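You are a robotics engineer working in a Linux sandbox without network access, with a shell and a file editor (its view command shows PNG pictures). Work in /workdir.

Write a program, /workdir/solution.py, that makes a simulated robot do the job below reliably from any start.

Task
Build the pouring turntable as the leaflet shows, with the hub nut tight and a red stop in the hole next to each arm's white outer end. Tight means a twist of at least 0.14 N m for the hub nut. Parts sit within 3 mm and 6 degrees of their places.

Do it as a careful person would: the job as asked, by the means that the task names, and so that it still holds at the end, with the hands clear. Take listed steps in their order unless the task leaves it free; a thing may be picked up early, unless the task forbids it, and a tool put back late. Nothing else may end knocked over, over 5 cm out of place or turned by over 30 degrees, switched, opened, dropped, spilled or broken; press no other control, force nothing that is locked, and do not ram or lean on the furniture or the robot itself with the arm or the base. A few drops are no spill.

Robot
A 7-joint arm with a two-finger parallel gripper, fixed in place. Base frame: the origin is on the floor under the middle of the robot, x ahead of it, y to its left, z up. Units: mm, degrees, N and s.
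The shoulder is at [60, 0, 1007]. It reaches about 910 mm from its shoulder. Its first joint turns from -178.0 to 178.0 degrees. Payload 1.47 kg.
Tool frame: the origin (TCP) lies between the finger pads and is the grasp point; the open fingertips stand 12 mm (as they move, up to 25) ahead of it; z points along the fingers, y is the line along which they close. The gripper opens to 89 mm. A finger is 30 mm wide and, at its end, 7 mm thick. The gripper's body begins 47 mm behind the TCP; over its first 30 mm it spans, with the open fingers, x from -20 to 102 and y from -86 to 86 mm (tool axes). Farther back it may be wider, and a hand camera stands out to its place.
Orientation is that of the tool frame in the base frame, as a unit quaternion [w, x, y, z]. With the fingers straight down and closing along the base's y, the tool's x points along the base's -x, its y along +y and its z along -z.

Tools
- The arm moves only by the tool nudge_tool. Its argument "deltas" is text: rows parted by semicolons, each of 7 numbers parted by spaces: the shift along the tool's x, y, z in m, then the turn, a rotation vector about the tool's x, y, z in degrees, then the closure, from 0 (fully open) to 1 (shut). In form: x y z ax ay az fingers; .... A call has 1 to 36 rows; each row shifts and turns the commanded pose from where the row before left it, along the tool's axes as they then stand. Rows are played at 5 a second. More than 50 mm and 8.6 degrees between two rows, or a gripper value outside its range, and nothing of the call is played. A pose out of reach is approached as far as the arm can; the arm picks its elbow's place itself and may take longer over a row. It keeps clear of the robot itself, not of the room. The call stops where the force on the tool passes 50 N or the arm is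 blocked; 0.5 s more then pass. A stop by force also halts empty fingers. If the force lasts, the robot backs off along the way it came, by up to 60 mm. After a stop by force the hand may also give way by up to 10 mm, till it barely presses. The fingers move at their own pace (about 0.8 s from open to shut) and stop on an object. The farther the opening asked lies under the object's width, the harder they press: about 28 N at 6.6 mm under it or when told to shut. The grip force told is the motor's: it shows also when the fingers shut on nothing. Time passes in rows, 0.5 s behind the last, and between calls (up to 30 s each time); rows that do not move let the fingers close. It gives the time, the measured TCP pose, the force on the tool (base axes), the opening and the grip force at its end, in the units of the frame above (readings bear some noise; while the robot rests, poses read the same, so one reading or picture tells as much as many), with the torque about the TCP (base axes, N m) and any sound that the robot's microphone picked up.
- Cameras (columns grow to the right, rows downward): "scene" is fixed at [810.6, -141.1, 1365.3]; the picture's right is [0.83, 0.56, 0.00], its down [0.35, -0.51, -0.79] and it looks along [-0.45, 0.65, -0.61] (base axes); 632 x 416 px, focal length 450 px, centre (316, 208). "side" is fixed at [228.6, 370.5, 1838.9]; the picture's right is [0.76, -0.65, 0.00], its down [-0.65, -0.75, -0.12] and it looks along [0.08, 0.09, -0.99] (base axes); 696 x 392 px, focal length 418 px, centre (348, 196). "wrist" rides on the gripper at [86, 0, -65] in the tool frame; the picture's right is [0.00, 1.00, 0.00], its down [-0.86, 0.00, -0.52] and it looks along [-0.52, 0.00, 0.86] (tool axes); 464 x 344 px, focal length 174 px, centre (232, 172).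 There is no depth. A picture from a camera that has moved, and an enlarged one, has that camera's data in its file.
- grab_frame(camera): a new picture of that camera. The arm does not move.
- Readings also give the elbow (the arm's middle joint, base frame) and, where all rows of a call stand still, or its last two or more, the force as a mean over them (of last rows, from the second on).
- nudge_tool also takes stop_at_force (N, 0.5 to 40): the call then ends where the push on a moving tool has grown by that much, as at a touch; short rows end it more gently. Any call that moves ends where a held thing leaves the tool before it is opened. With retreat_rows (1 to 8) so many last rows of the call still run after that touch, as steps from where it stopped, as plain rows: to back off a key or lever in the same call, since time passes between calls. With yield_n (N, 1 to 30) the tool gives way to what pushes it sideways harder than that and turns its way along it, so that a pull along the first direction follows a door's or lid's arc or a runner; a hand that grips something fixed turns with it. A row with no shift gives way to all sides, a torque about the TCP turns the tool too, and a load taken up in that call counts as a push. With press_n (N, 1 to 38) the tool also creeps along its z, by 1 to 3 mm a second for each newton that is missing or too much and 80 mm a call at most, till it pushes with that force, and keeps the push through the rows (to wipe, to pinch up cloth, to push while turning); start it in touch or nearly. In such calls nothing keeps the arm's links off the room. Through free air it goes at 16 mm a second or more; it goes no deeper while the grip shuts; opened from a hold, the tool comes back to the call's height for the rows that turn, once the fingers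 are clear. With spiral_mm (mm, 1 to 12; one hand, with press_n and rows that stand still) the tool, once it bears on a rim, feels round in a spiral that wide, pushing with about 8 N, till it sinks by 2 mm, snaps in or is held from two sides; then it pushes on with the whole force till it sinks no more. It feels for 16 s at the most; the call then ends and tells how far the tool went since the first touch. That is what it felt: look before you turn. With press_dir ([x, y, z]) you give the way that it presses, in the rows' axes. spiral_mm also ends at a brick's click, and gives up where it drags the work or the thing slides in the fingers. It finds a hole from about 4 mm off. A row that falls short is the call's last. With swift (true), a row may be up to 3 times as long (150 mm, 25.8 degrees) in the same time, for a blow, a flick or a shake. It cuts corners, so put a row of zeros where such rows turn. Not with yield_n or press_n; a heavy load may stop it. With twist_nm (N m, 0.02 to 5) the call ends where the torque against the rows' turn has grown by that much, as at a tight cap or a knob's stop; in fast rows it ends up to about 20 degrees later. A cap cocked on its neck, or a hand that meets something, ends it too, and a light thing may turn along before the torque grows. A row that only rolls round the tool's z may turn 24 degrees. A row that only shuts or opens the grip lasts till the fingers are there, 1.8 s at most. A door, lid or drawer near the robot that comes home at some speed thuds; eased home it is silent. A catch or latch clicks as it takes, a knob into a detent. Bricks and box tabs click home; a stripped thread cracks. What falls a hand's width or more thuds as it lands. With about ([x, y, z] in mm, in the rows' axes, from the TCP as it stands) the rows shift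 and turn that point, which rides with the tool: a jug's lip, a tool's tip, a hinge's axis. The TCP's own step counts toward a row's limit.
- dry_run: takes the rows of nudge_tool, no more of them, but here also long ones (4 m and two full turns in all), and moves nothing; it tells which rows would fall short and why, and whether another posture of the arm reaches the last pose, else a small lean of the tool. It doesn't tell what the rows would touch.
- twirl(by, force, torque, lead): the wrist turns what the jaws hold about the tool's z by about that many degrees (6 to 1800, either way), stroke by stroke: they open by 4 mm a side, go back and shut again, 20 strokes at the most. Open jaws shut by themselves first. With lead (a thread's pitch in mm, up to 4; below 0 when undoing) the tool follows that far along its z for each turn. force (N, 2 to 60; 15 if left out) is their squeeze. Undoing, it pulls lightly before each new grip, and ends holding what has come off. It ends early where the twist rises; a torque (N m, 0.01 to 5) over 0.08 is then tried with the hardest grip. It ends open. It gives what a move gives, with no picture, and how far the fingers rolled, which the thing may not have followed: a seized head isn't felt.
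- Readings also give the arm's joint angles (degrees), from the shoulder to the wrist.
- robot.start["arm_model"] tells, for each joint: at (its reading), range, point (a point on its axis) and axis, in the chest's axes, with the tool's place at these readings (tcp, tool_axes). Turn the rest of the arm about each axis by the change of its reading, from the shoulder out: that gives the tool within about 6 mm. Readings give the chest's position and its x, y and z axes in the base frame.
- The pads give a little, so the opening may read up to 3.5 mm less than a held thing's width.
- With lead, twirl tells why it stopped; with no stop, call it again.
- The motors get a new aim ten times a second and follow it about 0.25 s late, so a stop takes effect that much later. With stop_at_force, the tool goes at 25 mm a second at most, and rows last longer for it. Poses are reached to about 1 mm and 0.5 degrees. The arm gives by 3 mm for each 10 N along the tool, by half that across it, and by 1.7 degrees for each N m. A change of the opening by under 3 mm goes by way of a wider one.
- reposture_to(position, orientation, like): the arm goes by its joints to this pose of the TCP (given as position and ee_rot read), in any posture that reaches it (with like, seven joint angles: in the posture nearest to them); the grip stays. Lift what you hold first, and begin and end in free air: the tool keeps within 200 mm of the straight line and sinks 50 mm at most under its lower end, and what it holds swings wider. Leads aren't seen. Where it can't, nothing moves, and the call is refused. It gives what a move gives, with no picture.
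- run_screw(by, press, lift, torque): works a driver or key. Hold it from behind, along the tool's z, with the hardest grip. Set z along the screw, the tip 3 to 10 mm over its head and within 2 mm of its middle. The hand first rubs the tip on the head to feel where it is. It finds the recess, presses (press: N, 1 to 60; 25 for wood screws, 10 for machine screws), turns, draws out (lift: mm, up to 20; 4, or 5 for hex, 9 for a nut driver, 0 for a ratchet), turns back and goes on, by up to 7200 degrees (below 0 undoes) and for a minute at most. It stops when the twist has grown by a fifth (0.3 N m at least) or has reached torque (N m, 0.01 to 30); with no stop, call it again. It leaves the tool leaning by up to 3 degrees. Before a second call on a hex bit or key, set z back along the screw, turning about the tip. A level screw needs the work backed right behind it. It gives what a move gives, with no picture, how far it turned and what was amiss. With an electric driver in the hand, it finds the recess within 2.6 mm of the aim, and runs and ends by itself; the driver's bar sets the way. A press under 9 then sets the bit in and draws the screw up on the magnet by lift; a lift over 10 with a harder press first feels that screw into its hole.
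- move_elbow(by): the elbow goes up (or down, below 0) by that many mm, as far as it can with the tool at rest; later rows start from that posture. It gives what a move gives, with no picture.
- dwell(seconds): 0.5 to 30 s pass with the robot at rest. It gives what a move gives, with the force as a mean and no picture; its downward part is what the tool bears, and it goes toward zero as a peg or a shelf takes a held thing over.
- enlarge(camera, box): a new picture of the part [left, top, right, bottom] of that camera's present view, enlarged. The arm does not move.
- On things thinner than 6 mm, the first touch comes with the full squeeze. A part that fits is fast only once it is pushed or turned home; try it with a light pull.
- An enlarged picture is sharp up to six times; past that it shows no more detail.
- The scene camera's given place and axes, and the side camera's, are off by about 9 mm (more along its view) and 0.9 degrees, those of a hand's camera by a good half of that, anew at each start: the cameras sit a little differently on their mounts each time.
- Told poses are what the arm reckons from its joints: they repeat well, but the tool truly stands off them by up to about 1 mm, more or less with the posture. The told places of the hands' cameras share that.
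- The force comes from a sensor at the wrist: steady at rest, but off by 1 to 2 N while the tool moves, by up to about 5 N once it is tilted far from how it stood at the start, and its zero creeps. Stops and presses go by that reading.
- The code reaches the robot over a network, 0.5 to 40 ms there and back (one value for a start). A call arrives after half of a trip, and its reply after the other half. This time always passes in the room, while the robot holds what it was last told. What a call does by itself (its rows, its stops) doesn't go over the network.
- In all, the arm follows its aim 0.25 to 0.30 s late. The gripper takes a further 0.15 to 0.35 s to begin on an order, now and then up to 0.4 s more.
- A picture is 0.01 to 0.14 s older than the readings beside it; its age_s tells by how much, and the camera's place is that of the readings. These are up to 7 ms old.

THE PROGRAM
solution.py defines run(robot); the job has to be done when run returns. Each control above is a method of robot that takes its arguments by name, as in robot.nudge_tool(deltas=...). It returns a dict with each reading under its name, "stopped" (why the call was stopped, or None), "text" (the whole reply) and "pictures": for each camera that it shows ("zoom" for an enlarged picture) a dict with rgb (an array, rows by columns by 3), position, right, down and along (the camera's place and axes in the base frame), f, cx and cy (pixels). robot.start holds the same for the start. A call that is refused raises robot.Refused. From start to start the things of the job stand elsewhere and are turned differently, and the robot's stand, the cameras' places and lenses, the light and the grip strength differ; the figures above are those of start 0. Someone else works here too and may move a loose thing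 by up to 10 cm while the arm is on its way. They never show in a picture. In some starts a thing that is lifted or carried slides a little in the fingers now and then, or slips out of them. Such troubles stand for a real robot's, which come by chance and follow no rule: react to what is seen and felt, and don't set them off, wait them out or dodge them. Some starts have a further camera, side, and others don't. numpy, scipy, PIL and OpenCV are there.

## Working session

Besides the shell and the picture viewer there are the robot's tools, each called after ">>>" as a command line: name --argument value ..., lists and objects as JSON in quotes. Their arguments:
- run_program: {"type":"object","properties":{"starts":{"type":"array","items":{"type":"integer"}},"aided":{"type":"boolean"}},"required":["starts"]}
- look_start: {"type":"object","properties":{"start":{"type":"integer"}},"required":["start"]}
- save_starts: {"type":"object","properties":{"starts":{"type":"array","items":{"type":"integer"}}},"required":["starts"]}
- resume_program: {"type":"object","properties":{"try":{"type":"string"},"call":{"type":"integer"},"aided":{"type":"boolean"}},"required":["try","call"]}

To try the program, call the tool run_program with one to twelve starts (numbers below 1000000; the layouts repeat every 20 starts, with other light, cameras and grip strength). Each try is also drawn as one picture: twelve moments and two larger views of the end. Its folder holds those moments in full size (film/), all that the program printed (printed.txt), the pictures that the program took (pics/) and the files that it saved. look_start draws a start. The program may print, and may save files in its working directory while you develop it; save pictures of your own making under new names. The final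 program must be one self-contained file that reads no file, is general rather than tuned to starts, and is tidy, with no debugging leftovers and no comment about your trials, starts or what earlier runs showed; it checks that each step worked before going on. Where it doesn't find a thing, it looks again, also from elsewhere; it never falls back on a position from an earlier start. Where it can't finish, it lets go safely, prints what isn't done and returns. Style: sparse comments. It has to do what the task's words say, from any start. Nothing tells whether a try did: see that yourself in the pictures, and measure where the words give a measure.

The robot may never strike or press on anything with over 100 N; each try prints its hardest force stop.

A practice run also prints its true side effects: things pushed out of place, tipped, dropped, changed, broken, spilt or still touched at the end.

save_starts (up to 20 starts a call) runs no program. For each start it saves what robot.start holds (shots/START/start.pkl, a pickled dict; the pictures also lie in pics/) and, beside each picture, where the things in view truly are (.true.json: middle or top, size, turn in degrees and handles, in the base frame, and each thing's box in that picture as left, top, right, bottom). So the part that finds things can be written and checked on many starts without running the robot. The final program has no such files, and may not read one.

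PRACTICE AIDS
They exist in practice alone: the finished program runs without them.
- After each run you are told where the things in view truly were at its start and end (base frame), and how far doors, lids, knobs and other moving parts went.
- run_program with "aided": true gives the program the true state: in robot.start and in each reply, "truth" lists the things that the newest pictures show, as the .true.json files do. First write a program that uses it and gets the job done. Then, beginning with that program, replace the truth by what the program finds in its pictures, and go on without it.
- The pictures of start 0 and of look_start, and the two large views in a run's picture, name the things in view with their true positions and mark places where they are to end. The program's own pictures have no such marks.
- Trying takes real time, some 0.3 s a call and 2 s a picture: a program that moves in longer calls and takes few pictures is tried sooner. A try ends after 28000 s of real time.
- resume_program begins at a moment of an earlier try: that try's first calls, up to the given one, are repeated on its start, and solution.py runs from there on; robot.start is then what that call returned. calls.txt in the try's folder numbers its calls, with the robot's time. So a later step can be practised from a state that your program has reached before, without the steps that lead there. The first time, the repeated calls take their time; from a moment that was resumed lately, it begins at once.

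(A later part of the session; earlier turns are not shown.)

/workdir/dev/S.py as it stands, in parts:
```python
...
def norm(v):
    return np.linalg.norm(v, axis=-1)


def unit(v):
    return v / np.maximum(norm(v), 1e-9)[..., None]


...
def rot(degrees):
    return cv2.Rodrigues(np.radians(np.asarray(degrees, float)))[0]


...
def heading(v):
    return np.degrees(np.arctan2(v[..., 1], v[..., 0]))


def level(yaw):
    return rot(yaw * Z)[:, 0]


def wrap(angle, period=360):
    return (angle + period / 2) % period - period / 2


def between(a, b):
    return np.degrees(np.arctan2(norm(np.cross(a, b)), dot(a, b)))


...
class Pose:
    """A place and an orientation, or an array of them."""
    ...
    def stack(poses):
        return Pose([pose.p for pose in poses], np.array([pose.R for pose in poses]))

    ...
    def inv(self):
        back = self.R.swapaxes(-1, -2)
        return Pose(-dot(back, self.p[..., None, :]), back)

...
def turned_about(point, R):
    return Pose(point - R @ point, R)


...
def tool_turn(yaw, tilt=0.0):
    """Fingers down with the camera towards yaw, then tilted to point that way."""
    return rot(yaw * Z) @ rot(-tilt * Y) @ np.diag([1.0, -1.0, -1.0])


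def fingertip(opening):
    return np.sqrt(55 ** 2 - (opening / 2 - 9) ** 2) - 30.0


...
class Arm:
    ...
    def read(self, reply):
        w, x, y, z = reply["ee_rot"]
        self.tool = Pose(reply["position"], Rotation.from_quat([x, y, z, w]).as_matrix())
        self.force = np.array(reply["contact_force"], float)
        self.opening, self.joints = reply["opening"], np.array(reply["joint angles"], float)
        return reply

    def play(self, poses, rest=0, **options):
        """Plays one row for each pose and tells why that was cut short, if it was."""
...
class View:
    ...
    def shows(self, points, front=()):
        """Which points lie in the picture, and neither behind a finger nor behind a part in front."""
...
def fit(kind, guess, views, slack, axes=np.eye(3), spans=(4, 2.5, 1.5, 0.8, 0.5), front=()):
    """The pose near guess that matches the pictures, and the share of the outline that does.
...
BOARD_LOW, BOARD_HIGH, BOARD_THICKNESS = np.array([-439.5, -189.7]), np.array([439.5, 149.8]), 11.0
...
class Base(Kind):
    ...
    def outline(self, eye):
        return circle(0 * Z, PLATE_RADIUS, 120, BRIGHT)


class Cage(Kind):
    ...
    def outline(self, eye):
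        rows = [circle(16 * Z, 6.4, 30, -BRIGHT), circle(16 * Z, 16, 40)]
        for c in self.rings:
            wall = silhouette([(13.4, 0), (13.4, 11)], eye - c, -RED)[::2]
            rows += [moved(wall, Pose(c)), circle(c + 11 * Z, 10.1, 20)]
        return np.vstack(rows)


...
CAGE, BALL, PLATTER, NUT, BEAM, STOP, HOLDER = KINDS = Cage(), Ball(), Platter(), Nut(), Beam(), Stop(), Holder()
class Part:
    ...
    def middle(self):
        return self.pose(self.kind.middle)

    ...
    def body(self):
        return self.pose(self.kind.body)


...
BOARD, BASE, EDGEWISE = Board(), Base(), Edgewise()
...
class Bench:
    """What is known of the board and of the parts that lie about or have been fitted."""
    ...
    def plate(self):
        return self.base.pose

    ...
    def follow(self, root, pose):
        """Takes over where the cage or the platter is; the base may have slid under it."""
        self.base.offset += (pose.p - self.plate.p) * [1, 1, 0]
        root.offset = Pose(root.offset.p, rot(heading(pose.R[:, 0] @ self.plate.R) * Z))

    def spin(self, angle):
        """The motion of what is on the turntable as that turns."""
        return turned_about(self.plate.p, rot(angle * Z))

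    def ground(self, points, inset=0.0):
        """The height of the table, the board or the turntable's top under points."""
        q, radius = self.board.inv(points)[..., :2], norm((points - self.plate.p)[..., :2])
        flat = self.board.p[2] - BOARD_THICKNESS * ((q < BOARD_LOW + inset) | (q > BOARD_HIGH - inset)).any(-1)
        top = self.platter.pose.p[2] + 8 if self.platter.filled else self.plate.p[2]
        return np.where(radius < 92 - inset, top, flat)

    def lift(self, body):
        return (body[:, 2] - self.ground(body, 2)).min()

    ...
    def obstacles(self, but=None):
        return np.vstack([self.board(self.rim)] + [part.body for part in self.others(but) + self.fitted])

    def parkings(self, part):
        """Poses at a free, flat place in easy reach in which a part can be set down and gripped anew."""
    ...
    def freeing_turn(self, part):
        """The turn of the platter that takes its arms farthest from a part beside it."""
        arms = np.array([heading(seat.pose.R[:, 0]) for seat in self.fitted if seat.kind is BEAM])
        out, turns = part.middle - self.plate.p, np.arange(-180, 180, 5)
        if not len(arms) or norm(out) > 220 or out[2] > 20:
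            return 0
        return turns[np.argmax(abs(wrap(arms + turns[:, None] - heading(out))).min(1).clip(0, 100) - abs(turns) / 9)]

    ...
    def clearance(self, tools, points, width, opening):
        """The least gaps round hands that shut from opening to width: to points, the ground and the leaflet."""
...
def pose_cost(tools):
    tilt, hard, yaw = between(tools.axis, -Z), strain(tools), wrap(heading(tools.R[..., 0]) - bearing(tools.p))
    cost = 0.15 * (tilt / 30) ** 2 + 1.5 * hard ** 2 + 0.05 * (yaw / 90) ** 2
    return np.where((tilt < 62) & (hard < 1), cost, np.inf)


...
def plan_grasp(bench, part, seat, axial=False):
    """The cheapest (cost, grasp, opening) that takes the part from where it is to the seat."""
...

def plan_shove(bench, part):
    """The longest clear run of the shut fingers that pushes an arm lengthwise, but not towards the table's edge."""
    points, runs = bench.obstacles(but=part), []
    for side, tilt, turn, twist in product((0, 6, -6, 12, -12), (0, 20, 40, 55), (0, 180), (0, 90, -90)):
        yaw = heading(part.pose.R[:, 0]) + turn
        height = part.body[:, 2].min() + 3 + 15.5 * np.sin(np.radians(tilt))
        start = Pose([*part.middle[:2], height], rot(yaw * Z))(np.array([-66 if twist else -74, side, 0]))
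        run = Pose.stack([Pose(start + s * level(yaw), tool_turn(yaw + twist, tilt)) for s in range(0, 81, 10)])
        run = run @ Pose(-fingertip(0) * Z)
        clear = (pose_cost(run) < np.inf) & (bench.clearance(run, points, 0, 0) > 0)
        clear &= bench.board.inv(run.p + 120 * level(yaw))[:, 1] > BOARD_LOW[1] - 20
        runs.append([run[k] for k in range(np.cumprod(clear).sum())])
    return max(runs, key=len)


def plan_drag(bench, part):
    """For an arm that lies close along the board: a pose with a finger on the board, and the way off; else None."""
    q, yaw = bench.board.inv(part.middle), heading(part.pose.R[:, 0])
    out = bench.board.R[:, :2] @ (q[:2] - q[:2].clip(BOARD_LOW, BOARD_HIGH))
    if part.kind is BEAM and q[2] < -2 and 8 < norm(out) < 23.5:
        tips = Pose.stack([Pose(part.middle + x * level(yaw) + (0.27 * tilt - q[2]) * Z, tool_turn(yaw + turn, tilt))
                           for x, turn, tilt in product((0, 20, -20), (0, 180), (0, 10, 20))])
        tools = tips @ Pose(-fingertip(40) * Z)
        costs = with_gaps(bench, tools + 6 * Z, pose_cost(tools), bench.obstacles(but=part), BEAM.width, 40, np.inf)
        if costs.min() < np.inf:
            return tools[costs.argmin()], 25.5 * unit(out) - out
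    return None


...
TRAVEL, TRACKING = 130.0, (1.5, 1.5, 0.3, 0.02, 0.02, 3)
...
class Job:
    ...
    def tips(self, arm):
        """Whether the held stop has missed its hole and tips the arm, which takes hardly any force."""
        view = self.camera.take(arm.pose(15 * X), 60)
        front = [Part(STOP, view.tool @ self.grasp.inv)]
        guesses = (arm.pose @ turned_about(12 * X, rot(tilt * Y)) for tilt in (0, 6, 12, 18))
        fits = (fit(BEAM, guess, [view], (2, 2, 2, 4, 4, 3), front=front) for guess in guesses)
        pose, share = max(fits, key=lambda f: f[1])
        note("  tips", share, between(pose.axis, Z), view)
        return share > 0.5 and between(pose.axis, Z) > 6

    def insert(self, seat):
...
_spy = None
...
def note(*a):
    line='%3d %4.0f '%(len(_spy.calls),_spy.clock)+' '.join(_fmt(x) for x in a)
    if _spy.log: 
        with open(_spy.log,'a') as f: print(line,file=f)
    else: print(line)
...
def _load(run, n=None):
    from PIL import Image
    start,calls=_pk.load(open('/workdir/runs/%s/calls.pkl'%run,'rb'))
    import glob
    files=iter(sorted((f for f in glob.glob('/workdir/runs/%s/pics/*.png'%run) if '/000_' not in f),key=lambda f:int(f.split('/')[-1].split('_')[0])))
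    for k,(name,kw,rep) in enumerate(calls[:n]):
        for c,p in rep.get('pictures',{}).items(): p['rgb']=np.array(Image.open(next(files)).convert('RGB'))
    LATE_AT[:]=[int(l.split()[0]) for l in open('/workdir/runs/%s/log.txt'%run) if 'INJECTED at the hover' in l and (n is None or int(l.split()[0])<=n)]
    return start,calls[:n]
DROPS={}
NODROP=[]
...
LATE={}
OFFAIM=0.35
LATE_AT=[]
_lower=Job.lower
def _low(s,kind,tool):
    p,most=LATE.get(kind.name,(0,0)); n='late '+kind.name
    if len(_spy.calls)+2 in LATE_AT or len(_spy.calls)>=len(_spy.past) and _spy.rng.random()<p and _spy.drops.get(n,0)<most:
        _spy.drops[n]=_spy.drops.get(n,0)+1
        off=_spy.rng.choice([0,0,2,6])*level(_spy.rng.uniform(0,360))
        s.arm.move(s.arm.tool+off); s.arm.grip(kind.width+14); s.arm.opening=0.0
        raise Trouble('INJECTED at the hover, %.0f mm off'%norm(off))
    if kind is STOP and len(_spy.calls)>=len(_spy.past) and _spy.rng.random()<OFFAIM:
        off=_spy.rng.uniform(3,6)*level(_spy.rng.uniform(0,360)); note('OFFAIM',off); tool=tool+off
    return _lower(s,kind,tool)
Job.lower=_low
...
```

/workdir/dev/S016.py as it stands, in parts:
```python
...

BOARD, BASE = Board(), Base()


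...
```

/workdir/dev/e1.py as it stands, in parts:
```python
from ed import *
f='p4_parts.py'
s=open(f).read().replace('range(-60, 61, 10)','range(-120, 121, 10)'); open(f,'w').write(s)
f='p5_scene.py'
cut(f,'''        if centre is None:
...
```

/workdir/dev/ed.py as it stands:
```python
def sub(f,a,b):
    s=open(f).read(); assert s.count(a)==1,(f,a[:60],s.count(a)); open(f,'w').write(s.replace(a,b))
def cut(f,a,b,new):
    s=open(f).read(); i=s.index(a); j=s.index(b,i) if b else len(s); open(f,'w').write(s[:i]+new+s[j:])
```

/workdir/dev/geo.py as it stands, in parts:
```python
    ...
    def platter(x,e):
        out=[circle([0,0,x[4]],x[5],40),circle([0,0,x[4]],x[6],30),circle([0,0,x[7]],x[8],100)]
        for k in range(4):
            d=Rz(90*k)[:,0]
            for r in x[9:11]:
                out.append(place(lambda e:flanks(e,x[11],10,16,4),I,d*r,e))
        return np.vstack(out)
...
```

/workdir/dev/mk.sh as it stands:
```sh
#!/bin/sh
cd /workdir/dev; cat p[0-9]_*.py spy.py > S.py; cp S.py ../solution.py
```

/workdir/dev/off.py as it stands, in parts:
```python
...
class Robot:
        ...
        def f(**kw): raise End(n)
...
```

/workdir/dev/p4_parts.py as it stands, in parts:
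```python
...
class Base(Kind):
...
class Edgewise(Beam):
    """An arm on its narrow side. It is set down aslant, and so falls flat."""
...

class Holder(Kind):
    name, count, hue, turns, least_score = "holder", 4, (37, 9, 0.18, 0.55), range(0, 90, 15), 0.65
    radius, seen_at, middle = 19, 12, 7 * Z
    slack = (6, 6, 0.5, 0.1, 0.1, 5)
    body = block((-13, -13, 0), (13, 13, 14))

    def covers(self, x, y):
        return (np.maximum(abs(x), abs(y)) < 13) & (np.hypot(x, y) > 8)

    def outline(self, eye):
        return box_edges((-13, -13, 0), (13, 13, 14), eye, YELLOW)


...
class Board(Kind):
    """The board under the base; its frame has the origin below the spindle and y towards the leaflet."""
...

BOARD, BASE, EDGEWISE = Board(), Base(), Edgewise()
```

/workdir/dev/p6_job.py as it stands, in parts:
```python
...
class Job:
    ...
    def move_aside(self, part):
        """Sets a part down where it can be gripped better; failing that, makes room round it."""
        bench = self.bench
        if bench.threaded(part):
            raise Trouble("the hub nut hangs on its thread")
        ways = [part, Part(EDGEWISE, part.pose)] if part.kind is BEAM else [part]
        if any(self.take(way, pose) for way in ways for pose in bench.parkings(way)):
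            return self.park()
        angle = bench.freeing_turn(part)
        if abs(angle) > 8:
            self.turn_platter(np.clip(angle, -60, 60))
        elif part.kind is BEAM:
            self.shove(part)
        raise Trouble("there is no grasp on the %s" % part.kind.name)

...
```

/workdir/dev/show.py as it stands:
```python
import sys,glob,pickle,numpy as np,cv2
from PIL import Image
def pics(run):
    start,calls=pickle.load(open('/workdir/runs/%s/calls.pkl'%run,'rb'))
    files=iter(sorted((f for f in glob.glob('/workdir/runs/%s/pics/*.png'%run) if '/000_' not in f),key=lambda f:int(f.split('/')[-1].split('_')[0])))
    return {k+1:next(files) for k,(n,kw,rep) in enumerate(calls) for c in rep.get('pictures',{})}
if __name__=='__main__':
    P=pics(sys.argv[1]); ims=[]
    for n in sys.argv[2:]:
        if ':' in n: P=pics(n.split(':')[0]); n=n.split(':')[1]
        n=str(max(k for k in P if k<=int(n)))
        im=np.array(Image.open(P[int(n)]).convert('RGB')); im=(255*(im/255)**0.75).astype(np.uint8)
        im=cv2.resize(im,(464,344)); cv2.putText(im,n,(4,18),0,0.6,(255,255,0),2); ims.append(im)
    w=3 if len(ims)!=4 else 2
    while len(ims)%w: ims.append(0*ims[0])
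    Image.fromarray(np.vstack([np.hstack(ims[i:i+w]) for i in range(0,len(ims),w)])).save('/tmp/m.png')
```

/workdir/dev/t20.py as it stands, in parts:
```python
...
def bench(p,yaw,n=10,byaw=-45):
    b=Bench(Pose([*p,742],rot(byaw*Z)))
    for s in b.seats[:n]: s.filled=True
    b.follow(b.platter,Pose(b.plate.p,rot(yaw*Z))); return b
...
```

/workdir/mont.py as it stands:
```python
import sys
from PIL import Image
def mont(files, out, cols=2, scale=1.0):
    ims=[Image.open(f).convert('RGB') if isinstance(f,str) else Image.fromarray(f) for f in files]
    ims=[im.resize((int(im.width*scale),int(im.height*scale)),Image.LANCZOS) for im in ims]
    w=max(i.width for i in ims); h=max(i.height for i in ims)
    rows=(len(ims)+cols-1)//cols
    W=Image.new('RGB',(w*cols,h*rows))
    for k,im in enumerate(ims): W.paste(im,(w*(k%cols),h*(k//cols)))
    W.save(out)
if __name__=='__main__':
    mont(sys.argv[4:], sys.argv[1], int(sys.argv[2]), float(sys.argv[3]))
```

View /tmp/m.png

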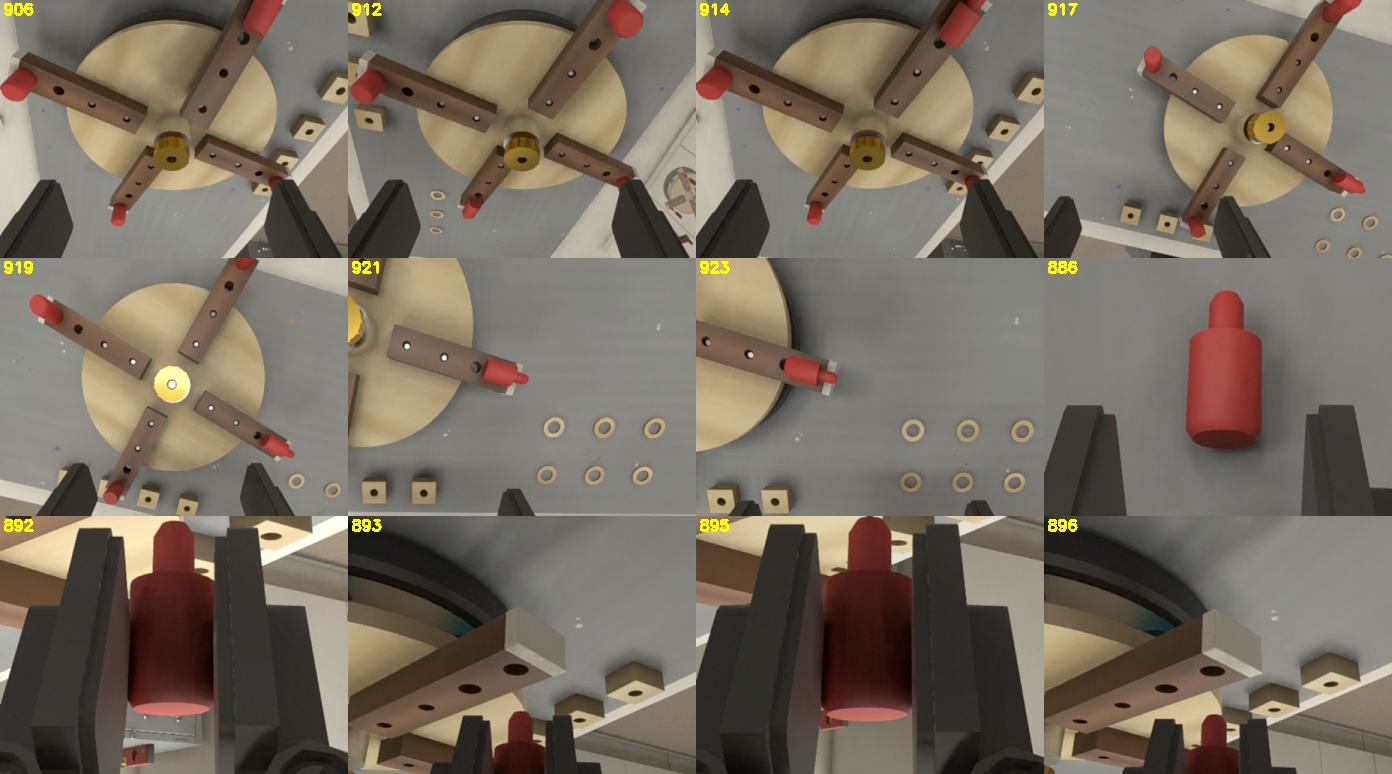

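```bash
cd /workdir/dev; python - <<'E'
from ed import sub
sub('spy.py',"""    return start,calls[:n]
DROPS""","""    OFF_AT.clear(); OFF_AT.update({int(l.split()[0]):np.array(l.split('[')[1].split(']')[0].split(),float) for l in open('/workdir/runs/%s/log.txt'%run) if 'OFFAIM' in l and (n is None or int(l.split()[0])<n)})
    return start,calls[:n]
OFF_AT={}
DROPS""")
sub('spy.py',"""    return _lower(s,kind,tool)""","""    if len(_spy.calls) in OFF_AT and len(_spy.calls)<len(_spy.past): tool=tool+OFF_AT[len(_spy.calls)]
    return _lower(s,kind,tool)""")
E
./mk.sh; cat > t39.py <<'E'
import off,S,sys,numpy as np,pickle
from S import *
old=S.Job.tips
def tips(self,arm):
    take=self.camera.take; got=[]
    def t(*a): got.append(take(*a)); return got[-1]
    self.camera.take=t; out=old(self,arm); del self.camera.take
    view=got[0]; front=[Part(STOP, view.tool @ self.grasp.inv)]
    guesses = [arm.pose @ turned_about(12 * X, rot(tilt * Y)) for tilt in (6, 12, 18)]
    flat=fit(BEAM,arm.pose,[view],TRACKING,front=front)
    pose,share=max((fit(BEAM, guess, [view], (2, 2, 2, 4, 4, 3), front=front) for guess in guesses),key=lambda f:f[1])
    o=BEAM.outline(arm.pose.inv(view.pose.p)); n=view.shows(arm.pose(o[:,:3]),front).sum()
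    T=[t for t in S._spy.truth if t['name']=='turntable arm']; t=min(T,key=lambda t:norm(arm.middle-t['centre'])) if T else {}
    print(run,view.number,'n',n,'flat %.2f tipped %.2f tilt %.0f shift %.1f true %s'%(flat[1],share,between(pose.axis,Z),norm(pose(12*X)-arm.pose(12*X)),t.get('tilt')),flush=True)
    return out
S.Job.tips=tips
for run in sys.argv[1:]: off.play('033_start'+run,log='/tmp/off%s.txt'%run)
E
(python t39.py 48 49 97 53 > /tmp/a.txt 2>&1 &  python t39.py 100 51 98 99 > /tmp/b.txt 2>&1; wait); grep -v "^ " /tmp/a.txt /tmp/b.txt -h
```

```text
48 320 n 30 flat 0.62 tipped 0.74 tilt 30 shift 5.6 true 0
48 327 n 34 flat 0.75 tipped 0.61 tilt 24 shift 4.7 true 0
48 387 n 36 flat 0.30 tipped 0.85 tilt 25 shift 1.9 true 27
48 435 n 29 flat 0.61 tipped 0.73 tilt 19 shift 3.4 true 0
48 442 n 29 flat 0.65 tipped 0.76 tilt 37 shift 7.3 true 0
48 449 n 28 flat 0.57 tipped 0.71 tilt 7 shift 3.0 true 0
48 456 n 31 flat 0.63 tipped 0.68 tilt 6 shift 2.3 true 0
48 463 n 39 flat 0.51 tipped 0.80 tilt 13 shift 3.8 true 13
48 513 n 28 flat 0.54 tipped 0.70 tilt 32 shift 5.2 true 0
48 520 n 28 flat 0.36 tipped 0.80 tilt 11 shift 0.8 true 12
48 527 n 27 flat 0.65 tipped 0.70 tilt 24 shift 3.6 true 0
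48 534 n 28 flat 0.59 tipped 0.73 tilt 29 shift 4.1 true 0
48 541 n 27 flat 0.65 tipped 0.64 tilt 27 shift 2.6 true 0
48 548 n 27 flat 0.68 tipped 0.71 tilt 30 shift 2.7 true 0
48 589 n 29 flat 0.65 tipped 0.66 tilt 19 shift 2.4 true 0
48 596 n 29 flat 0.67 tipped 0.71 tilt 7 shift 3.0 true 0
48 603 n 28 flat 0.68 tipped 0.72 tilt 29 shift 4.1 true 0
48 610 n 27 flat 0.60 tipped 0.72 tilt 7 shift 3.5 true 0
48 664 n 29 flat 0.67 tipped 0.73 tilt 38 shift 8.1 true 0
48 671 n 28 flat 0.65 tipped 0.72 tilt 24 shift 4.0 true 0
48 678 n 29 flat 0.64 tipped 0.53 tilt 17 shift 1.7 true 0
48 685 n 26 flat 0.64 tipped 0.40 tilt 18 shift 7.3 true 0
48 701 n 30 flat 0.34 tipped 0.96 tilt 16 shift 1.6 true 17
48 748 n 21 flat 0.39 tipped 0.64 tilt 15 shift 3.2 true 12
48 802 n 26 flat 0.30 tipped 0.75 tilt 13 shift 1.0 true 12
Traceback (most recent call last):
S.Trouble: there is no progress
49 355 n 95 flat 0.94 tipped 0.83 tilt 1 shift 4.3 true 0
49 377 n 73 flat 0.97 tipped 0.65 tilt 10 shift 9.6 true 0
49 396 n 163 flat 0.16 tipped 0.97 tilt 17 shift 1.5 true 17
49 445 n 150 flat 0.95 tipped 0.95 tilt 0 shift 1.2 true 0
Traceback (most recent call last):
S.Trouble: there is no progress
97 415 n 156 flat 0.18 tipped 0.98 tilt 15 shift 0.7 true 15
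97 422 n 35 flat 0.95 tipped 0.97 tilt 1 shift 2.2 true 0
97 442 n 93 flat 0.36 tipped 0.95 tilt 16 shift 1.1 true 16
97 590 n 177 flat 0.94 tipped 0.96 tilt 0 shift 0.3 true 0
97 609 n 145 flat 0.95 tipped 0.96 tilt 0 shift 0.8 true 0
97 628 n 140 flat 1.00 tipped 0.99 tilt 0 shift 0.9 true 0
53 337 n 31 flat 0.79 tipped 0.57 tilt 18 shift 5.9 true 0
53 356 n 126 flat 0.91 tipped 0.69 tilt 3 shift 2.3 true 0
53 424 n 155 flat 0.95 tipped 0.94 tilt 0 shift 1.0 true 0
53 684 n 151 flat 0.95 tipped 0.95 tilt 0 shift 0.9 true 0
100 460 n 65 flat 0.61 tipped 0.97 tilt 14 shift 1.8 true 15
100 513 n 68 flat 0.90 tipped 0.86 tilt 0 shift 0.3 true 0
100 536 n 71 flat 0.88 tipped 0.83 tilt 1 shift 2.7 true 0
100 558 n 161 flat 0.13 tipped 0.98 tilt 16 shift 1.4 true 17
100 609 n 154 flat 0.96 tipped 0.96 tilt 0 shift 1.1 true 0
100 680 n 73 flat 0.85 tipped 0.84 tilt 0 shift 2.3 true 0
51 405 n 128 flat 0.93 tipped 0.56 tilt 7 shift 1.0 true 0
51 476 n 128 flat 0.92 tipped 0.52 tilt 9 shift 3.7 true 0
51 496 n 140 flat 0.96 tipped 0.21 tilt 15 shift 3.1 true 0
51 544 n 89 flat 0.26 tipped 0.94 tilt 23 shift 2.4 true 23
51 643 n 91 flat 0.97 tipped 0.33 tilt 8 shift 2.5 true 0
98 328 n 78 flat 0.86 tipped 0.38 tilt 9 shift 2.6 true 0
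98 399 n 182 flat 0.18 tipped 0.95 tilt 14 shift 2.4 true 14
98 448 n 69 flat 0.95 tipped 0.65 tilt 7 shift 8.6 true 0
98 467 n 155 flat 0.12 tipped 0.96 tilt 17 shift 2.5 true 17
98 517 n 76 flat 0.92 tipped 0.35 tilt 3 shift 5.8 true 0
98 536 n 147 flat 1.00 tipped 1.00 tilt 0 shift 1.0 true 0
99 318 n 35 flat 0.77 tipped 0.57 tilt 16 shift 7.4 true 0
99 337 n 128 flat 0.95 tipped 0.73 tilt 2 shift 1.2 true 0
99 456 n 144 flat 0.97 tipped 0.96 tilt 0 shift 1.2 true 0
99 475 n 152 flat 0.99 tipped 0.99 tilt 0 shift 1.3 true 0
```

```bash
cd /workdir/dev; python - <<'E'
from ed import sub
sub('p6_job.py',"""        guesses = (arm.pose @ turned_about(12 * X, rot(tilt * Y)) for tilt in (0, 6, 12, 18))
        fits = (fit(BEAM, guess, [view], (2, 2, 2, 4, 4, 3), front=front) for guess in guesses)
        pose, share = max(fits, key=lambda f: f[1])
        note("  tips", share, between(pose.axis, Z), view)
        return share > 0.5 and between(pose.axis, Z) > 6
""","""        guesses = (arm.pose @ turned_about(12 * X, rot(tilt * Y)) for tilt in (6, 12, 18))
        fits = [fit(BEAM, guess, [view], (2, 2, 2, 4, 4, 3), front=front) for guess in guesses]
        fits.append(fit(BEAM, arm.pose, [view], TRACKING, front=front))
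        flat = max(share for pose, share in fits if between(pose.axis, Z) < 4)
        note("  tips", flat, *("%.2f/%d" % (share, between(pose.axis, Z)) for pose, share in fits[:3]), view)
        return any(share > flat + 0.22 and between(pose.axis, Z) > 8 for pose, share in fits)
""")
sub('spy.py','OFFAIM=0.35','OFFAIM=0')
E
cat > t40.py <<'E'
import off,S,numpy as np,pickle,sys
from S import *
job,fr=off.play('033_start49',453)
pickle.dump(job.bench,open('bench49.pkl','wb'))
E
python t40.py
cat > t41.py <<'E'
import off,S,numpy as np,pickle,sys,time
from S import *
def load():
    b=pickle.load(open('bench49.pkl','rb')); K={k.name:k for k in (*KINDS,BASE)}
    for p in b.loose+b.seats: p.kind=K[p.kind.name]
    b.loose=[p for p in b.loose if p.kind is HOLDER]; return b
def lying(b,rng,kind=STOP):
    while True:
        r,a,yaw=rng.uniform(100,175),rng.uniform(0,360),rng.uniform(0,360)
        R=rot(yaw*Z)@rot(90*Y); m=b.plate.p*[1,1,0]+r*level(a); m[2]=float(b.ground(m))+8
        p=Part(kind,Pose(m-R@kind.middle,R))
        if abs(b.lift(p.body))<1 and cKDTree(b.obstacles()).query(p.body)[0].min()>1.5 and norm((p.body-b.plate.p)[:,:2]).min()>92 and b.board.inv(m)[1]<150: return p,r,a,yaw
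def cost(b,p): return min(plan_grasp(b,p,q)[0] for q in b.parkings(p)[::8])
if __name__=='__main__':
    b=load(); rng=np.random.default_rng(int(sys.argv[1])); out=[]
    for k in range(60):
        p,r,a,yaw=lying(b,rng); b.loose.append(p); keep=b.platter.offset; t=time.time()
        c=cost(b,p); ft=b.freeing_turn(p); c2=c3=c
        if c==np.inf:
            if abs(ft)>8: b.follow(b.platter,b.spin(ft)@b.platter.pose); c2=cost(b,p)
            c3=c2
            if c2==np.inf:
                base=b.platter.offset
                for d in (-15,15,-30,30):
                    b.follow(b.platter,b.spin(d)@b.platter.pose); c3=min(c3,cost(b,p)); b.platter.offset=base
        print('r %.0f a %.0f rel %.0f uv %s  now %.1f turned %.1f best %.1f  %.1fs'%(r,a,wrap(yaw-a),b.board.inv(p.middle)[:2].round(),c,c2,c3,time.time()-t),flush=True)
        out.append((p.pose,c,c2,c3,ft))
        b.platter.offset=keep; b.loose.pop()
    pickle.dump(out,open('/tmp/mc%s.pkl'%sys.argv[1],'wb'))
E
(timeout 550 python t41.py 1 > /tmp/a.txt 2>&1 & timeout 550 python t41.py 2 > /tmp/b.txt 2>&1; wait); cat /tmp/a.txt /tmp/b.txt | wc -l; cat /tmp/a.txt /tmp/b.txt | grep -c "now inf";  cat /tmp/a.txt /tmp/b.txt | grep "turned inf" | sort -k2 -n
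```

```text
120
42
r 102 a 242 rel 88 uv [ 30. -98.]  now inf turned inf best inf  3.9s
r 105 a 231 rel 76 uv [  11. -105.]  now inf turned inf best inf  3.4s
r 106 a 92 rel 132 uv [-78.  72.]  now inf turned inf best inf  3.2s
r 108 a 14 rel -121 uv [55. 91.]  now inf turned inf best inf  3.8s
r 108 a 228 rel -91 uv [   5. -109.]  now inf turned inf best inf  3.1s
r 108 a 7 rel -67 uv [66. 85.]  now inf turned inf best inf  4.0s
r 110 a 80 rel 122 uv [-63.  89.]  now inf turned inf best inf  3.6s
r 114 a 20 rel 79 uv [ 48. 102.]  now inf turned inf best inf  5.1s
r 116 a 230 rel 60 uv [  10. -117.]  now inf turned inf best 5.8  4.4s
r 134 a 48 rel 97 uv [ -8. 133.]  now inf turned inf best inf  9.5s
r 143 a 57 rel -74 uv [-30. 139.]  now inf turned inf best inf  9.5s
r 152 a 64 rel 78 uv [-50. 142.]  now inf turned inf best inf  9.2s
r 162 a 197 rel 88 uv [ -76. -144.]  now inf turned inf best inf  5.7s
```

```bash
cd /workdir/dev; cat ed.py mk.sh strip.py; cp S.py S034pre.py; python - <<'E'
from ed import sub
s=open('p5_scene.py').read()
a=s.index('def plan_shove'); b=s.index('def plan_drag')
new='''def plan_shove(bench, part):
    """The run of the shut fingers that pushes a part to where it has most room, but not towards the table's edge."""
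    kind, points, steps, best = part.kind, bench.obstacles(but=part), np.arange(0, 81, 10), (0, [])
    plan, solid = cKDTree(points[:, :2]), cKDTree(points)
    sides = [side for side in (0, 6, -6, 12, -12) if abs(side) <= kind.width / 2]
    for yaw in heading(part.pose.R[:, 0]) + np.arange(0, 360, 20 if kind.round else 180):
        behind = ((part.middle - part.body) @ level(yaw)).max()
        places = part.middle + (steps[:, None] - 7).clip(0) * level(yaw)
        free = solid.query(places)[0] > kind.width / 2 - 2
        free &= bench.board.inv(places + 60 * level(yaw))[:, 1] > BOARD_LOW[1] - 20
        room = np.minimum(plan.query(places[:, :2])[0], BOARD_HIGH[1] + 20 - bench.board.inv(places)[:, 1]) + steps / 5
        for side, tilt, twist in product(sides, (0, 20, 40, 55), (0, 90, -90)):
            if (room * np.cumprod(free))[2:].max() <= best[0]:
                break
            height = part.body[:, 2].min() + 3 + 15.5 * np.sin(np.radians(tilt))
            start = Pose([*part.middle[:2], height], rot(yaw * Z))(np.array([-behind - (14 if twist else 22), side, 0]))
            run = Pose.stack([Pose(start + s * level(yaw), tool_turn(yaw + twist, tilt)) for s in steps])
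            run = run @ Pose(-fingertip(0) * Z)
            gains = room * np.cumprod(free & (pose_cost(run) < np.inf) & (bench.clearance(run, points, 0, 0) > 0))
            if gains[2:].max() > best[0]:
                best = gains[2:].max(), (run[0], run[2 + gains[2:].argmax()])
    return best[1]


'''
open('p5_scene.py','w').write(s[:a]+new+s[b:])
E
./mk.sh; cat > t42.py <<'E'
from t41 import *
b=load()
for f in (1,2):
  for pose,c,c2,c3,ft in pickle.load(open('/tmp/mc%d.pkl'%f,'rb')):
    if c2<np.inf or f!=int(sys.argv[1]): continue
    p=Part(STOP,pose); b.loose.append(p); keep=b.platter.offset; t=time.time()
    if abs(ft)>8: b.follow(b.platter,b.spin(ft)@b.platter.pose)
    run=plan_shove(b,p); line='uv %s axis %.0f'%(b.board.inv(p.middle)[:2].round(),heading(b.board.R.T@p.pose.axis))
    if run:
        d=run[1].p-run[0].p; q=Part(STOP,pose+d-7*unit(d)); b.loose[-1]=q; t=time.time()-t
        c=cost(b,q); f2=b.freeing_turn(q); b.follow(b.platter,b.spin(f2)@b.platter.pose)
        line+=' -> %s tilt %.0f cost %.1f turned %.1f  %.1fs'%(b.board.inv(q.middle)[:2].round(),between(run[0].axis,-Z),c,cost(b,q),t)
    print(line,flush=True)
    b.platter.offset=keep; b.loose.pop()
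E
(timeout 550 python t42.py 1 > /tmp/a.txt 2>&1 & timeout 550 python t42.py 2 > /tmp/b.txt 2>&1; wait); cat /tmp/a.txt /tmp/b.txt
```

```text
def sub(f,a,b):
    s=open(f).read(); assert s.count(a)==1,(f,a[:60],s.count(a)); open(f,'w').write(s.replace(a,b))
def cut(f,a,b,new):
    s=open(f).read(); i=s.index(a); j=s.index(b,i) if b else len(s); open(f,'w').write(s[:i]+new+s[j:])
#!/bin/sh
cd /workdir/dev; cat p[0-9]_*.py spy.py > S.py; cp S.py ../solution.py
"""Builds the clean solution: p*.py without note(...) lines."""
import glob,re,sys,ast
src=''.join(open(f).read() for f in sorted(glob.glob('/workdir/dev/p[0-9]_*.py')))
out=[l for l in src.split('\n') if not re.match(r'\s*(if .*: )?note\(',l)]
txt='\n'.join(out).rstrip('\n')+'\n'
assert 'note(' not in txt and '_err' not in txt
ast.parse(txt)
open(sys.argv[1] if len(sys.argv)>1 else '/workdir/solution.py','w').write(txt)
print(len(out),'lines; longest',max(map(len,out)))
Traceback (most recent call last):
  File "/workdir/dev/t42.py", line 10, in <module>
    d=run[1].p-run[0].p; q=Part(STOP,pose+d-7*unit(d)); b.loose[-1]=q; t=time.time()-t
                                     ~~~~~~^~~~~~~~~~
TypeError: unsupported operand type(s) for -: 'Pose' and 'float'
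Traceback (most recent call last):
  File "/workdir/dev/t42.py", line 10, in <module>
    d=run[1].p-run[0].p; q=Part(STOP,pose+d-7*unit(d)); b.loose[-1]=q; t=time.time()-t
                                     ~~~~~~^~~~~~~~~~
TypeError: unsupported operand type(s) for -: 'Pose' and 'float'
```

```bash
cd /workdir/dev; sed -i 's/pose+d-7\*unit(d))/pose+(d-7*unit(d)))/' t42.py
(timeout 550 python t42.py 1 > /tmp/a.txt 2>&1 & timeout 550 python t42.py 2 > /tmp/b.txt 2>&1; wait); cat /tmp/a.txt /tmp/b.txt
```

```text
uv [ -8. 133.] axis -170 -> [  5. 130.] tilt 0 cost inf turned inf  2.1s
uv [  11. -105.] axis -8 -> [ 21. -97.] tilt 20 cost inf turned inf  1.4s
uv [  10. -117.] axis -25 -> [  23. -113.] tilt 0 cost 4.2 turned inf  1.2s
uv [ 30. -98.] axis 16
uv [-50. 142.] axis -172 -> [-73. 147.] tilt 0 cost inf turned inf  2.2s
uv [   5. -109.] axis -178 -> [  -6. -102.] tilt 0 cost inf turned inf  1.5s
uv [-63.  89.] axis -113 -> [-48. 106.] tilt 20 cost 1.8 turned 1.8  1.3s
uv [-30. 139.] axis 28 -> [-42. 143.] tilt 0 cost 2.7 turned 2.5  2.2s
uv [ 48. 102.] axis 144 -> [ 37. 108.] tilt 20 cost inf turned inf  1.7s
uv [55. 91.] axis -62 -> [ 35. 102.] tilt 20 cost inf turned inf  1.4s
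uv [66. 85.] axis -15 -> [ 38. 101.] tilt 20 cost inf turned inf  1.5s
uv [-78.  72.] axis -91 -> [-53.  94.] tilt 20 cost 5.5 turned 6.7  1.4s
uv [ -76. -144.] axis -30 -> [ -78. -111.] tilt 40 cost 0.7 turned 0.7  1.1s
```

```bash
cd /workdir/dev; python - <<'E'
from ed import sub,cut
old=open('S034pre.py').read()
cut('p5_scene.py','def plan_shove','def plan_drag',old[old.index('def plan_shove'):old.index('def plan_drag')])
sub('p4_parts.py','''class Holder(Kind):''','''class Endwise(Stop):
    """A stop that lies, gripped by its two ends."""
    round, rests, width, tilts, bite = False, [90 * Y], 34, (0,), 4
    patch = [(x, 17) for x in (-3, 0, 3)]

    def fingertips(self, tilt, shift, depth, side):
        return Pose(self.grip, rot(90 * X) @ tool_turn(side)) @ Pose([-shift, 0, depth])


class Holder(Kind):''')
sub('p4_parts.py','''BOARD, BASE, EDGEWISE = Board(), Base(), Edgewise()''','''BOARD, BASE = Board(), Base()
OTHER_GRIPS = {BEAM: [Edgewise()], STOP: [Endwise()]}''')
sub('p6_job.py','''        ways = [part, Part(EDGEWISE, part.pose)] if part.kind is BEAM else [part]
''','''        ways = [part] + [Part(kind, part.pose) for kind in OTHER_GRIPS.get(part.kind, [])]
''')
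E
grep -n EDGEWISE p*.py spy.py; ./mk.sh; cat > t42.py <<'E'
from t41 import *
b=load(); E=OTHER_GRIPS[STOP][0]
for f in (1,2):
  for pose,c,c2,c3,ft in pickle.load(open('/tmp/mc%d.pkl'%f,'rb')):
    if c<2.5 or f!=int(sys.argv[1]): continue
    p=Part(STOP,pose); b.loose.append(p); keep=b.platter.offset; t=time.time(); e=Part(E,p.pose)
    e1=cost(b,e)
    if abs(ft)>8: b.follow(b.platter,b.spin(ft)@b.platter.pose)
    print('r %.0f uv %s axis %.0f'%(norm((p.middle-b.plate.p)[:2]),b.board.inv(p.middle)[:2].round(),heading(b.board.R.T@p.pose.axis)),'usual %.1f %.1f  endwise %.1f %.1f'%(c,c2,e1,cost(b,e)),flush=True)
    b.platter.offset=keep; b.loose.pop()
E
(timeout 550 python t42.py 1 > /tmp/a.txt 2>&1 & timeout 550 python t42.py 2 > /tmp/b.txt 2>&1; wait); cat /tmp/a.txt /tmp/b.txt | sort -k2 -n
```

```text
r 102 uv [ 30. -98.] axis 16 usual inf inf  endwise inf inf
r 105 uv [  11. -105.] axis -8 usual inf inf  endwise inf inf
r 105 uv [-78.  70.] axis -40 usual inf 1.1  endwise inf inf
r 106 uv [-78.  72.] axis -91 usual inf inf  endwise inf inf
r 106 uv [90. 54.] axis -121 usual inf 3.0  endwise inf inf
r 108 uv [   5. -109.] axis -178 usual inf inf  endwise 2.4 2.4
r 108 uv [55. 91.] axis -62 usual inf inf  endwise inf inf
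r 108 uv [66. 85.] axis -15 usual inf inf  endwise inf inf
r 110 uv [-63.  89.] axis -113 usual inf inf  endwise inf inf
r 111 uv [-111.  -12.] axis -110 usual 3.0 3.0  endwise 1.7 1.7
r 111 uv [104. -39.] axis -69 usual 3.0 3.0  endwise inf inf
r 112 uv [-104.  -41.] axis -100 usual 3.0 3.0  endwise inf inf
r 112 uv [-74. -85.] axis 97 usual inf 3.4  endwise inf inf
r 113 uv [-39. 105.] axis -98 usual 4.8 4.8  endwise inf inf
r 114 uv [ 31. 109.] axis -7 usual 3.6 3.6  endwise inf inf
r 114 uv [ 48. 102.] axis 144 usual inf inf  endwise inf inf
r 114 uv [-114.  -14.] axis 129 usual 2.6 2.6  endwise inf inf
r 114 uv [-93. -68.] axis 110 usual inf 2.5  endwise 3.0 1.9
r 114 uv [-99. -57.] axis -74 usual 3.0 3.0  endwise inf 2.1
r 115 uv [ 42. 106.] axis -16 usual 3.5 3.5  endwise inf inf
r 115 uv [-86.  76.] axis -147 usual inf 2.6  endwise inf inf
r 115 uv [-88.  74.] axis -45 usual inf 0.2  endwise inf inf
r 115 uv [115.   6.] axis -70 usual 2.5 2.5  endwise inf inf
r 115 uv [87. 74.] axis -42 usual inf 2.6  endwise inf inf
r 116 uv [  10. -117.] axis -25 usual inf inf  endwise inf inf
r 117 uv [ 43. 108.] axis 106 usual 4.3 4.3  endwise inf inf
r 118 uv [ -19. -118.] axis -158 usual inf 3.5  endwise inf inf
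r 118 uv [ 93. -74.] axis 121 usual inf 0.8  endwise inf inf
r 118 uv [-69. -97.] axis -162 usual inf 1.6  endwise inf inf
r 118 uv [-99. -67.] axis 173 usual 2.6 2.6  endwise inf inf
r 120 uv [-106.   54.] axis -22 usual 5.6 5.6  endwise inf inf
r 121 uv [-27. 117.] axis 34 usual 3.6 3.6  endwise inf 3.1
r 121 uv [-92. -80.] axis 6 usual inf 0.6  endwise inf inf
r 121 uv [-93. -78.] axis 38 usual inf 0.2  endwise inf inf
r 121 uv [81. 88.] axis -83 usual inf 2.2  endwise inf inf
r 122 uv [102. -68.] axis 135 usual inf 0.3  endwise inf inf
r 124 uv [118.  37.] axis -145 usual 2.8 2.8  endwise inf inf
r 125 uv [ -75. -102.] axis 123 usual inf 0.6  endwise inf 2.3
r 125 uv [107. -66.] axis 154 usual inf 0.2  endwise inf inf
r 126 uv [ -62. -111.] axis 116 usual inf 0.6  endwise inf 2.7
r 127 uv [  13. -127.] axis -178 usual 3.2 3.2  endwise 2.2 2.2
r 127 uv [ 96. -85.] axis 55 usual inf 0.6  endwise inf inf
r 129 uv [-50. 119.] axis 170 usual inf 1.3  endwise inf inf
r 129 uv [-89. -94.] axis 51 usual inf 0.2  endwise inf 4.4
r 129 uv [105.  74.] axis -102 usual inf 0.4  endwise inf inf
r 129 uv [112. -66.] axis -97 usual 3.0 3.0  endwise inf inf
r 130 uv [106.  75.] axis -97 usual inf 0.4  endwise inf inf
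r 132 uv [-116.   62.] axis -81 usual 3.0 3.0  endwise 0.8 0.9
r 134 uv [ -8. 133.] axis -170 usual inf inf  endwise inf inf
r 137 uv [-72. 115.] axis 93 usual inf 1.6  endwise inf 2.6
r 138 uv [ -91. -105.] axis -44 usual inf 0.5  endwise 1.4 2.3
r 139 uv [ 94. 102.] axis 98 usual inf 1.5  endwise inf inf
r 141 uv [-121.   71.] axis 83 usual 3.0 3.0  endwise 0.9 0.8
r 142 uv [  75. -122.] axis 114 usual 3.0 3.0  endwise inf inf
r 142 uv [113. -88.] axis 68 usual inf 0.4  endwise inf inf
r 143 uv [-30. 139.] axis 28 usual inf inf  endwise 3.1 1.4
r 147 uv [123.  80.] axis -69 usual 2.5 2.5  endwise inf inf
r 152 uv [-50. 142.] axis -172 usual inf inf  endwise inf inf
r 154 uv [-100.  116.] axis 72 usual inf 0.7  endwise inf 0.7
r 154 uv [-125.   88.] axis 93 usual inf 0.4  endwise 0.8 0.8
r 155 uv [-120.   97.] axis 49 usual 3.2 3.2  endwise 3.1 2.6
r 156 uv [ 77. 134.] axis -63 usual 2.8 2.8  endwise inf inf
r 162 uv [ -76. -144.] axis -30 usual inf inf  endwise inf inf
r 162 uv [-116. -114.] axis -66 usual inf 0.1  endwise 0.6 0.5
r 168 uv [105. 130.] axis 154 usual 3.2 3.2  endwise inf inf
r 175 uv [-118.  128.] axis 138 usual 2.5 2.5  endwise inf 1.4
```

```bash
cd /workdir/dev; cat > t43.py <<'E'
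from t41 import *
def plan_shove(bench, part):
    kind, points, steps, best = part.kind, bench.obstacles(but=part), np.arange(0, 81, 10), (-99, [])
    near = cKDTree(points[points[:, 2] < bench.plate.p[2] + 1])
    sides = [side for side in (0, 6, -6, 12, -12) if abs(side) <= kind.width / 2]
    for yaw in heading(part.pose.R[:, 0]) + np.arange(0, 360, 15 if kind.round else 180):
        behind = ((part.middle - part.body) @ level(yaw)).max()
        places = part.middle + (steps[:, None] - 7).clip(0) * level(yaw)
        room, depth = near.query(places)[0], bench.board.inv(places + 60 * level(yaw))[:, 1]
        free = np.cumprod((room > kind.width / 2 - 1) & (depth > BOARD_LOW[1] - 20))
        room = room + norm((places - bench.plate.p)[:, :2]) + steps / 5
        for side, tilt, twist in product(sides, (0, 20, 40, 55), (0, 90, -90)):
            if (room * free)[2:].max() <= max(0,best[0]):
                break
            height = part.body[:, 2].min() + 3 + 15.5 * np.sin(np.radians(tilt))
            start = Pose([*part.middle[:2], height], rot(yaw * Z))(np.array([-behind - (14 if twist else 22), side, 0]))
            run = Pose.stack([Pose(start + s * level(yaw), tool_turn(yaw + twist, tilt)) for s in steps])
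            run = run @ Pose(-fingertip(0) * Z)
            gains = room * np.cumprod(free * (pose_cost(run) < np.inf) * (bench.clearance(run, points, 0, 0) > 0))
            if gains[2:].max() > max(0,best[0]):
                best = gains[2:].max(), (run[0], run[2 + gains[2:].argmax()])
    return best[1]
b=load(); E=OTHER_GRIPS[STOP][0]
for f in (1,2):
  for pose,c,c2,c3,ft in pickle.load(open('/tmp/mc%d.pkl'%f,'rb')):
    if c2<np.inf or f!=int(sys.argv[1]): continue
    p=Part(STOP,pose); b.loose.append(p); keep=b.platter.offset
    line='axis %.0f'%heading(b.board.R.T@p.pose.axis)
    for k in range(4):
        ft=b.freeing_turn(p)
        if abs(ft)>8: b.follow(b.platter,b.spin(ft)@b.platter.pose)
        c=cost(b,p); e=cost(b,Part(E,p.pose)); line+=' | %s %.1f/%.1f'%(b.board.inv(p.middle)[:2].round(),c,e)
        if c<4: break
        run=plan_shove(b,p)
        if not run: line+=' stuck'; break
        d=run[1].p-run[0].p; p=Part(STOP,p.pose+(d-7*unit(d))); b.loose[-1]=p
    print(line,flush=True)
    b.platter.offset=keep; b.loose.pop()
E
(timeout 550 python t43.py 1 > /tmp/a.txt 2>&1 & timeout 550 python t43.py 2 > /tmp/b.txt 2>&1; wait); cat /tmp/a.txt /tmp/b.txt
```

```text
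axis -170 | [ -8. 133.] inf/inf | [-21. 132.] inf/inf | [-34. 134.] inf/inf | [-46. 137.] 2.8/inf
axis -8 | [  11. -105.] inf/inf stuck
axis -25 | [  10. -117.] inf/inf | [ -32. -108.] inf/0.7 | [   7. -127.] inf/3.8 | [ -35. -119.] 2.2/0.6
axis 16 | [ 30. -98.] inf/inf stuck
axis -172 | [-50. 142.] inf/inf | [-73. 148.] inf/inf | [-44. 165.] inf/inf stuck
axis -178 | [   5. -109.] inf/2.4 | [  -7. -104.] inf/inf stuck
axis -113 | [-63.  89.] inf/inf | [-48. 106.] 1.8/inf
axis 28 | [-30. 139.] inf/1.4 | [-51. 148.] inf/3.1 | [-46. 160.] inf/inf stuck
axis 144 | [ 48. 102.] inf/inf | [ 37. 108.] inf/inf | [46. 99.] inf/inf | [ 35. 105.] inf/inf
axis -62 | [55. 91.] inf/inf | [ 35. 102.] inf/inf | [23. 98.] inf/inf stuck
axis -15 | [66. 85.] inf/inf | [ 41. 106.] 2.8/inf
axis -91 | [-78.  72.] inf/inf | [-106.   27.] inf/0.6 | [-122.   99.] 0.8/2.2
axis -30 | [ -76. -144.] inf/inf | [ -84. -154.] inf/inf | [ -72. -159.] inf/inf | [ -83. -151.] inf/inf
```

```bash
cd /workdir/dev; cat > t44.py <<'E'
from t41 import *
b=load()
for s in b.seats:
    if s.kind in (BEAM,STOP,NUT): s.filled=False
for f in (1,2):
  for pose,c,c2,c3,ft in pickle.load(open('/tmp/mc%d.pkl'%f,'rb')):
    if c2<2.5 or f!=int(sys.argv[1]): continue
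    p=Part(STOP,pose); b.loose.append(p)
    print('reach %.0f uv %s with arms %.1f, platter only %.1f'%(norm((p.body-b.plate.p)[:,:2]).min(),b.board.inv(p.middle)[:2].round(),c2,cost(b,p)),flush=True)
    b.loose.pop()
E
(timeout 550 python t44.py 1 > /tmp/a.txt 2>&1 & timeout 550 python t44.py 2 > /tmp/b.txt 2>&1; wait); cat /tmp/a.txt /tmp/b.txt | sort -k2 -n
```

```text
reach 93 uv [90. 54.] with arms 3.0, platter only 3.0
reach 94 uv [ 30. -98.] with arms inf, platter only inf
reach 94 uv [-78.  72.] with arms inf, platter only inf
reach 95 uv [  11. -105.] with arms inf, platter only inf
reach 95 uv [104. -39.] with arms 3.0, platter only 3.0
reach 96 uv [55. 91.] with arms inf, platter only inf
reach 97 uv [66. 85.] with arms inf, platter only inf
reach 98 uv [ 43. 108.] with arms 4.3, platter only 2.2
reach 98 uv [-63.  89.] with arms inf, platter only inf
reach 99 uv [-104.  -41.] with arms 3.0, platter only 3.0
reach 99 uv [-74. -85.] with arms 3.4, platter only 3.0
reach 100 uv [   5. -109.] with arms inf, platter only inf
reach 100 uv [-111.  -12.] with arms 3.0, platter only 3.0
reach 100 uv [-39. 105.] with arms 4.8, platter only 3.5
reach 100 uv [-99. -67.] with arms 2.6, platter only 1.5
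reach 101 uv [-114.  -14.] with arms 2.6, platter only 2.6
reach 104 uv [  10. -117.] with arms inf, platter only 5.8
reach 104 uv [-93. -68.] with arms 2.5, platter only 2.5
reach 104 uv [-99. -57.] with arms 3.0, platter only 2.5
reach 105 uv [ 31. 109.] with arms 3.6, platter only 3.6
reach 105 uv [ 48. 102.] with arms inf, platter only inf
reach 105 uv [-86.  76.] with arms 2.6, platter only 2.6
reach 105 uv [115.   6.] with arms 2.5, platter only 2.5
reach 106 uv [ -19. -118.] with arms 3.5, platter only 3.1
reach 106 uv [ 42. 106.] with arms 3.5, platter only 3.0
reach 106 uv [87. 74.] with arms 2.6, platter only 2.6
reach 108 uv [-106.   54.] with arms 5.6, platter only 0.1
reach 110 uv [-27. 117.] with arms 3.6, platter only 3.6
reach 111 uv [118.  37.] with arms 2.8, platter only 0.1
reach 118 uv [112. -66.] with arms 3.0, platter only 0.4
reach 119 uv [  13. -127.] with arms 3.2, platter only 3.2
reach 120 uv [-116.   62.] with arms 3.0, platter only 0.4
reach 125 uv [ -8. 133.] with arms inf, platter only inf
reach 130 uv [  75. -122.] with arms 3.0, platter only 0.3
reach 130 uv [-121.   71.] with arms 3.0, platter only 0.4
reach 132 uv [-30. 139.] with arms inf, platter only inf
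reach 138 uv [123.  80.] with arms 2.5, platter only 0.4
reach 142 uv [-50. 142.] with arms inf, platter only inf
reach 144 uv [ 77. 134.] with arms 2.8, platter only 0.9
reach 147 uv [-120.   97.] with arms 3.2, platter only 0.2
reach 152 uv [-118.  128.] with arms 2.5, platter only 0.8
reach 154 uv [ -76. -144.] with arms inf, platter only inf
reach 158 uv [105. 130.] with arms 3.2, platter only 0.5
```

```bash
cd /workdir/dev; cat > t45.py <<'E'
import off,S,numpy as np
from S import *
old=S.Bench.scan
def scan(s,*a):
    old(s,*a); print(len(S._spy.calls),None if len(a)<3 else s.board.inv(a[2])[:2].round(),[ (tuple(s.board.inv(p.middle)[:2].round()),round(p.share,2)) for p in s.loose if p.kind is STOP])
S.Bench.scan=scan
off.play('033_start49',185)
E
python t45.py | sed 's/np.float64//g'; python show.py 033_start49 41 44 124
```

```text
19 None [(((-3.0), (-119.0)), 0.98), (((51.0), (-125.0)), 0.91), (((-78.0), (-123.0)), 0.89), (((-148.0), (-9.0)), 0.83)]
24 [255.  50.] [(((-3.0), (-119.0)), 0.98), (((51.0), (-125.0)), 0.91), (((-78.0), (-123.0)), 0.89), (((-148.0), (-9.0)), 0.83)]
44 [  54. -205.] [(((-77.0), (-123.0)), 0.89), (((-148.0), (-10.0)), 0.83), (((51.0), (-125.0)), 0.87)]
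64 [111. 130.] [(((-78.0), (-123.0)), 0.89), (((-148.0), (-9.0)), 0.83), (((51.0), (-126.0)), 0.87)]
84 [ 202. -203.] [(((-78.0), (-123.0)), 0.89), (((-148.0), (-9.0)), 0.83), (((51.0), (-126.0)), 0.87)]
104 [ 331. -127.] [(((-78.0), (-123.0)), 0.89), (((-148.0), (-9.0)), 0.83), (((51.0), (-126.0)), 0.87)]
124 [143. -70.] [(((-78.0), (-123.0)), 0.89), (((-148.0), (-9.0)), 0.83), (((51.0), (-125.0)), 0.89)]
142 [305. -66.] [(((-78.0), (-123.0)), 0.89), (((-148.0), (-9.0)), 0.83), (((51.0), (-125.0)), 0.89)]
164 [-265.   45.] [(((-78.0), (-123.0)), 0.89), (((51.0), (-125.0)), 0.89), (((-149.0), (-10.0)), 0.92)]
181 [ 129. -209.] [(((-78.0), (-123.0)), 0.89), (((-149.0), (-10.0)), 0.92), (((51.0), (-126.0)), 0.92), (((-3.0), (-119.0)), 0.79)]
```

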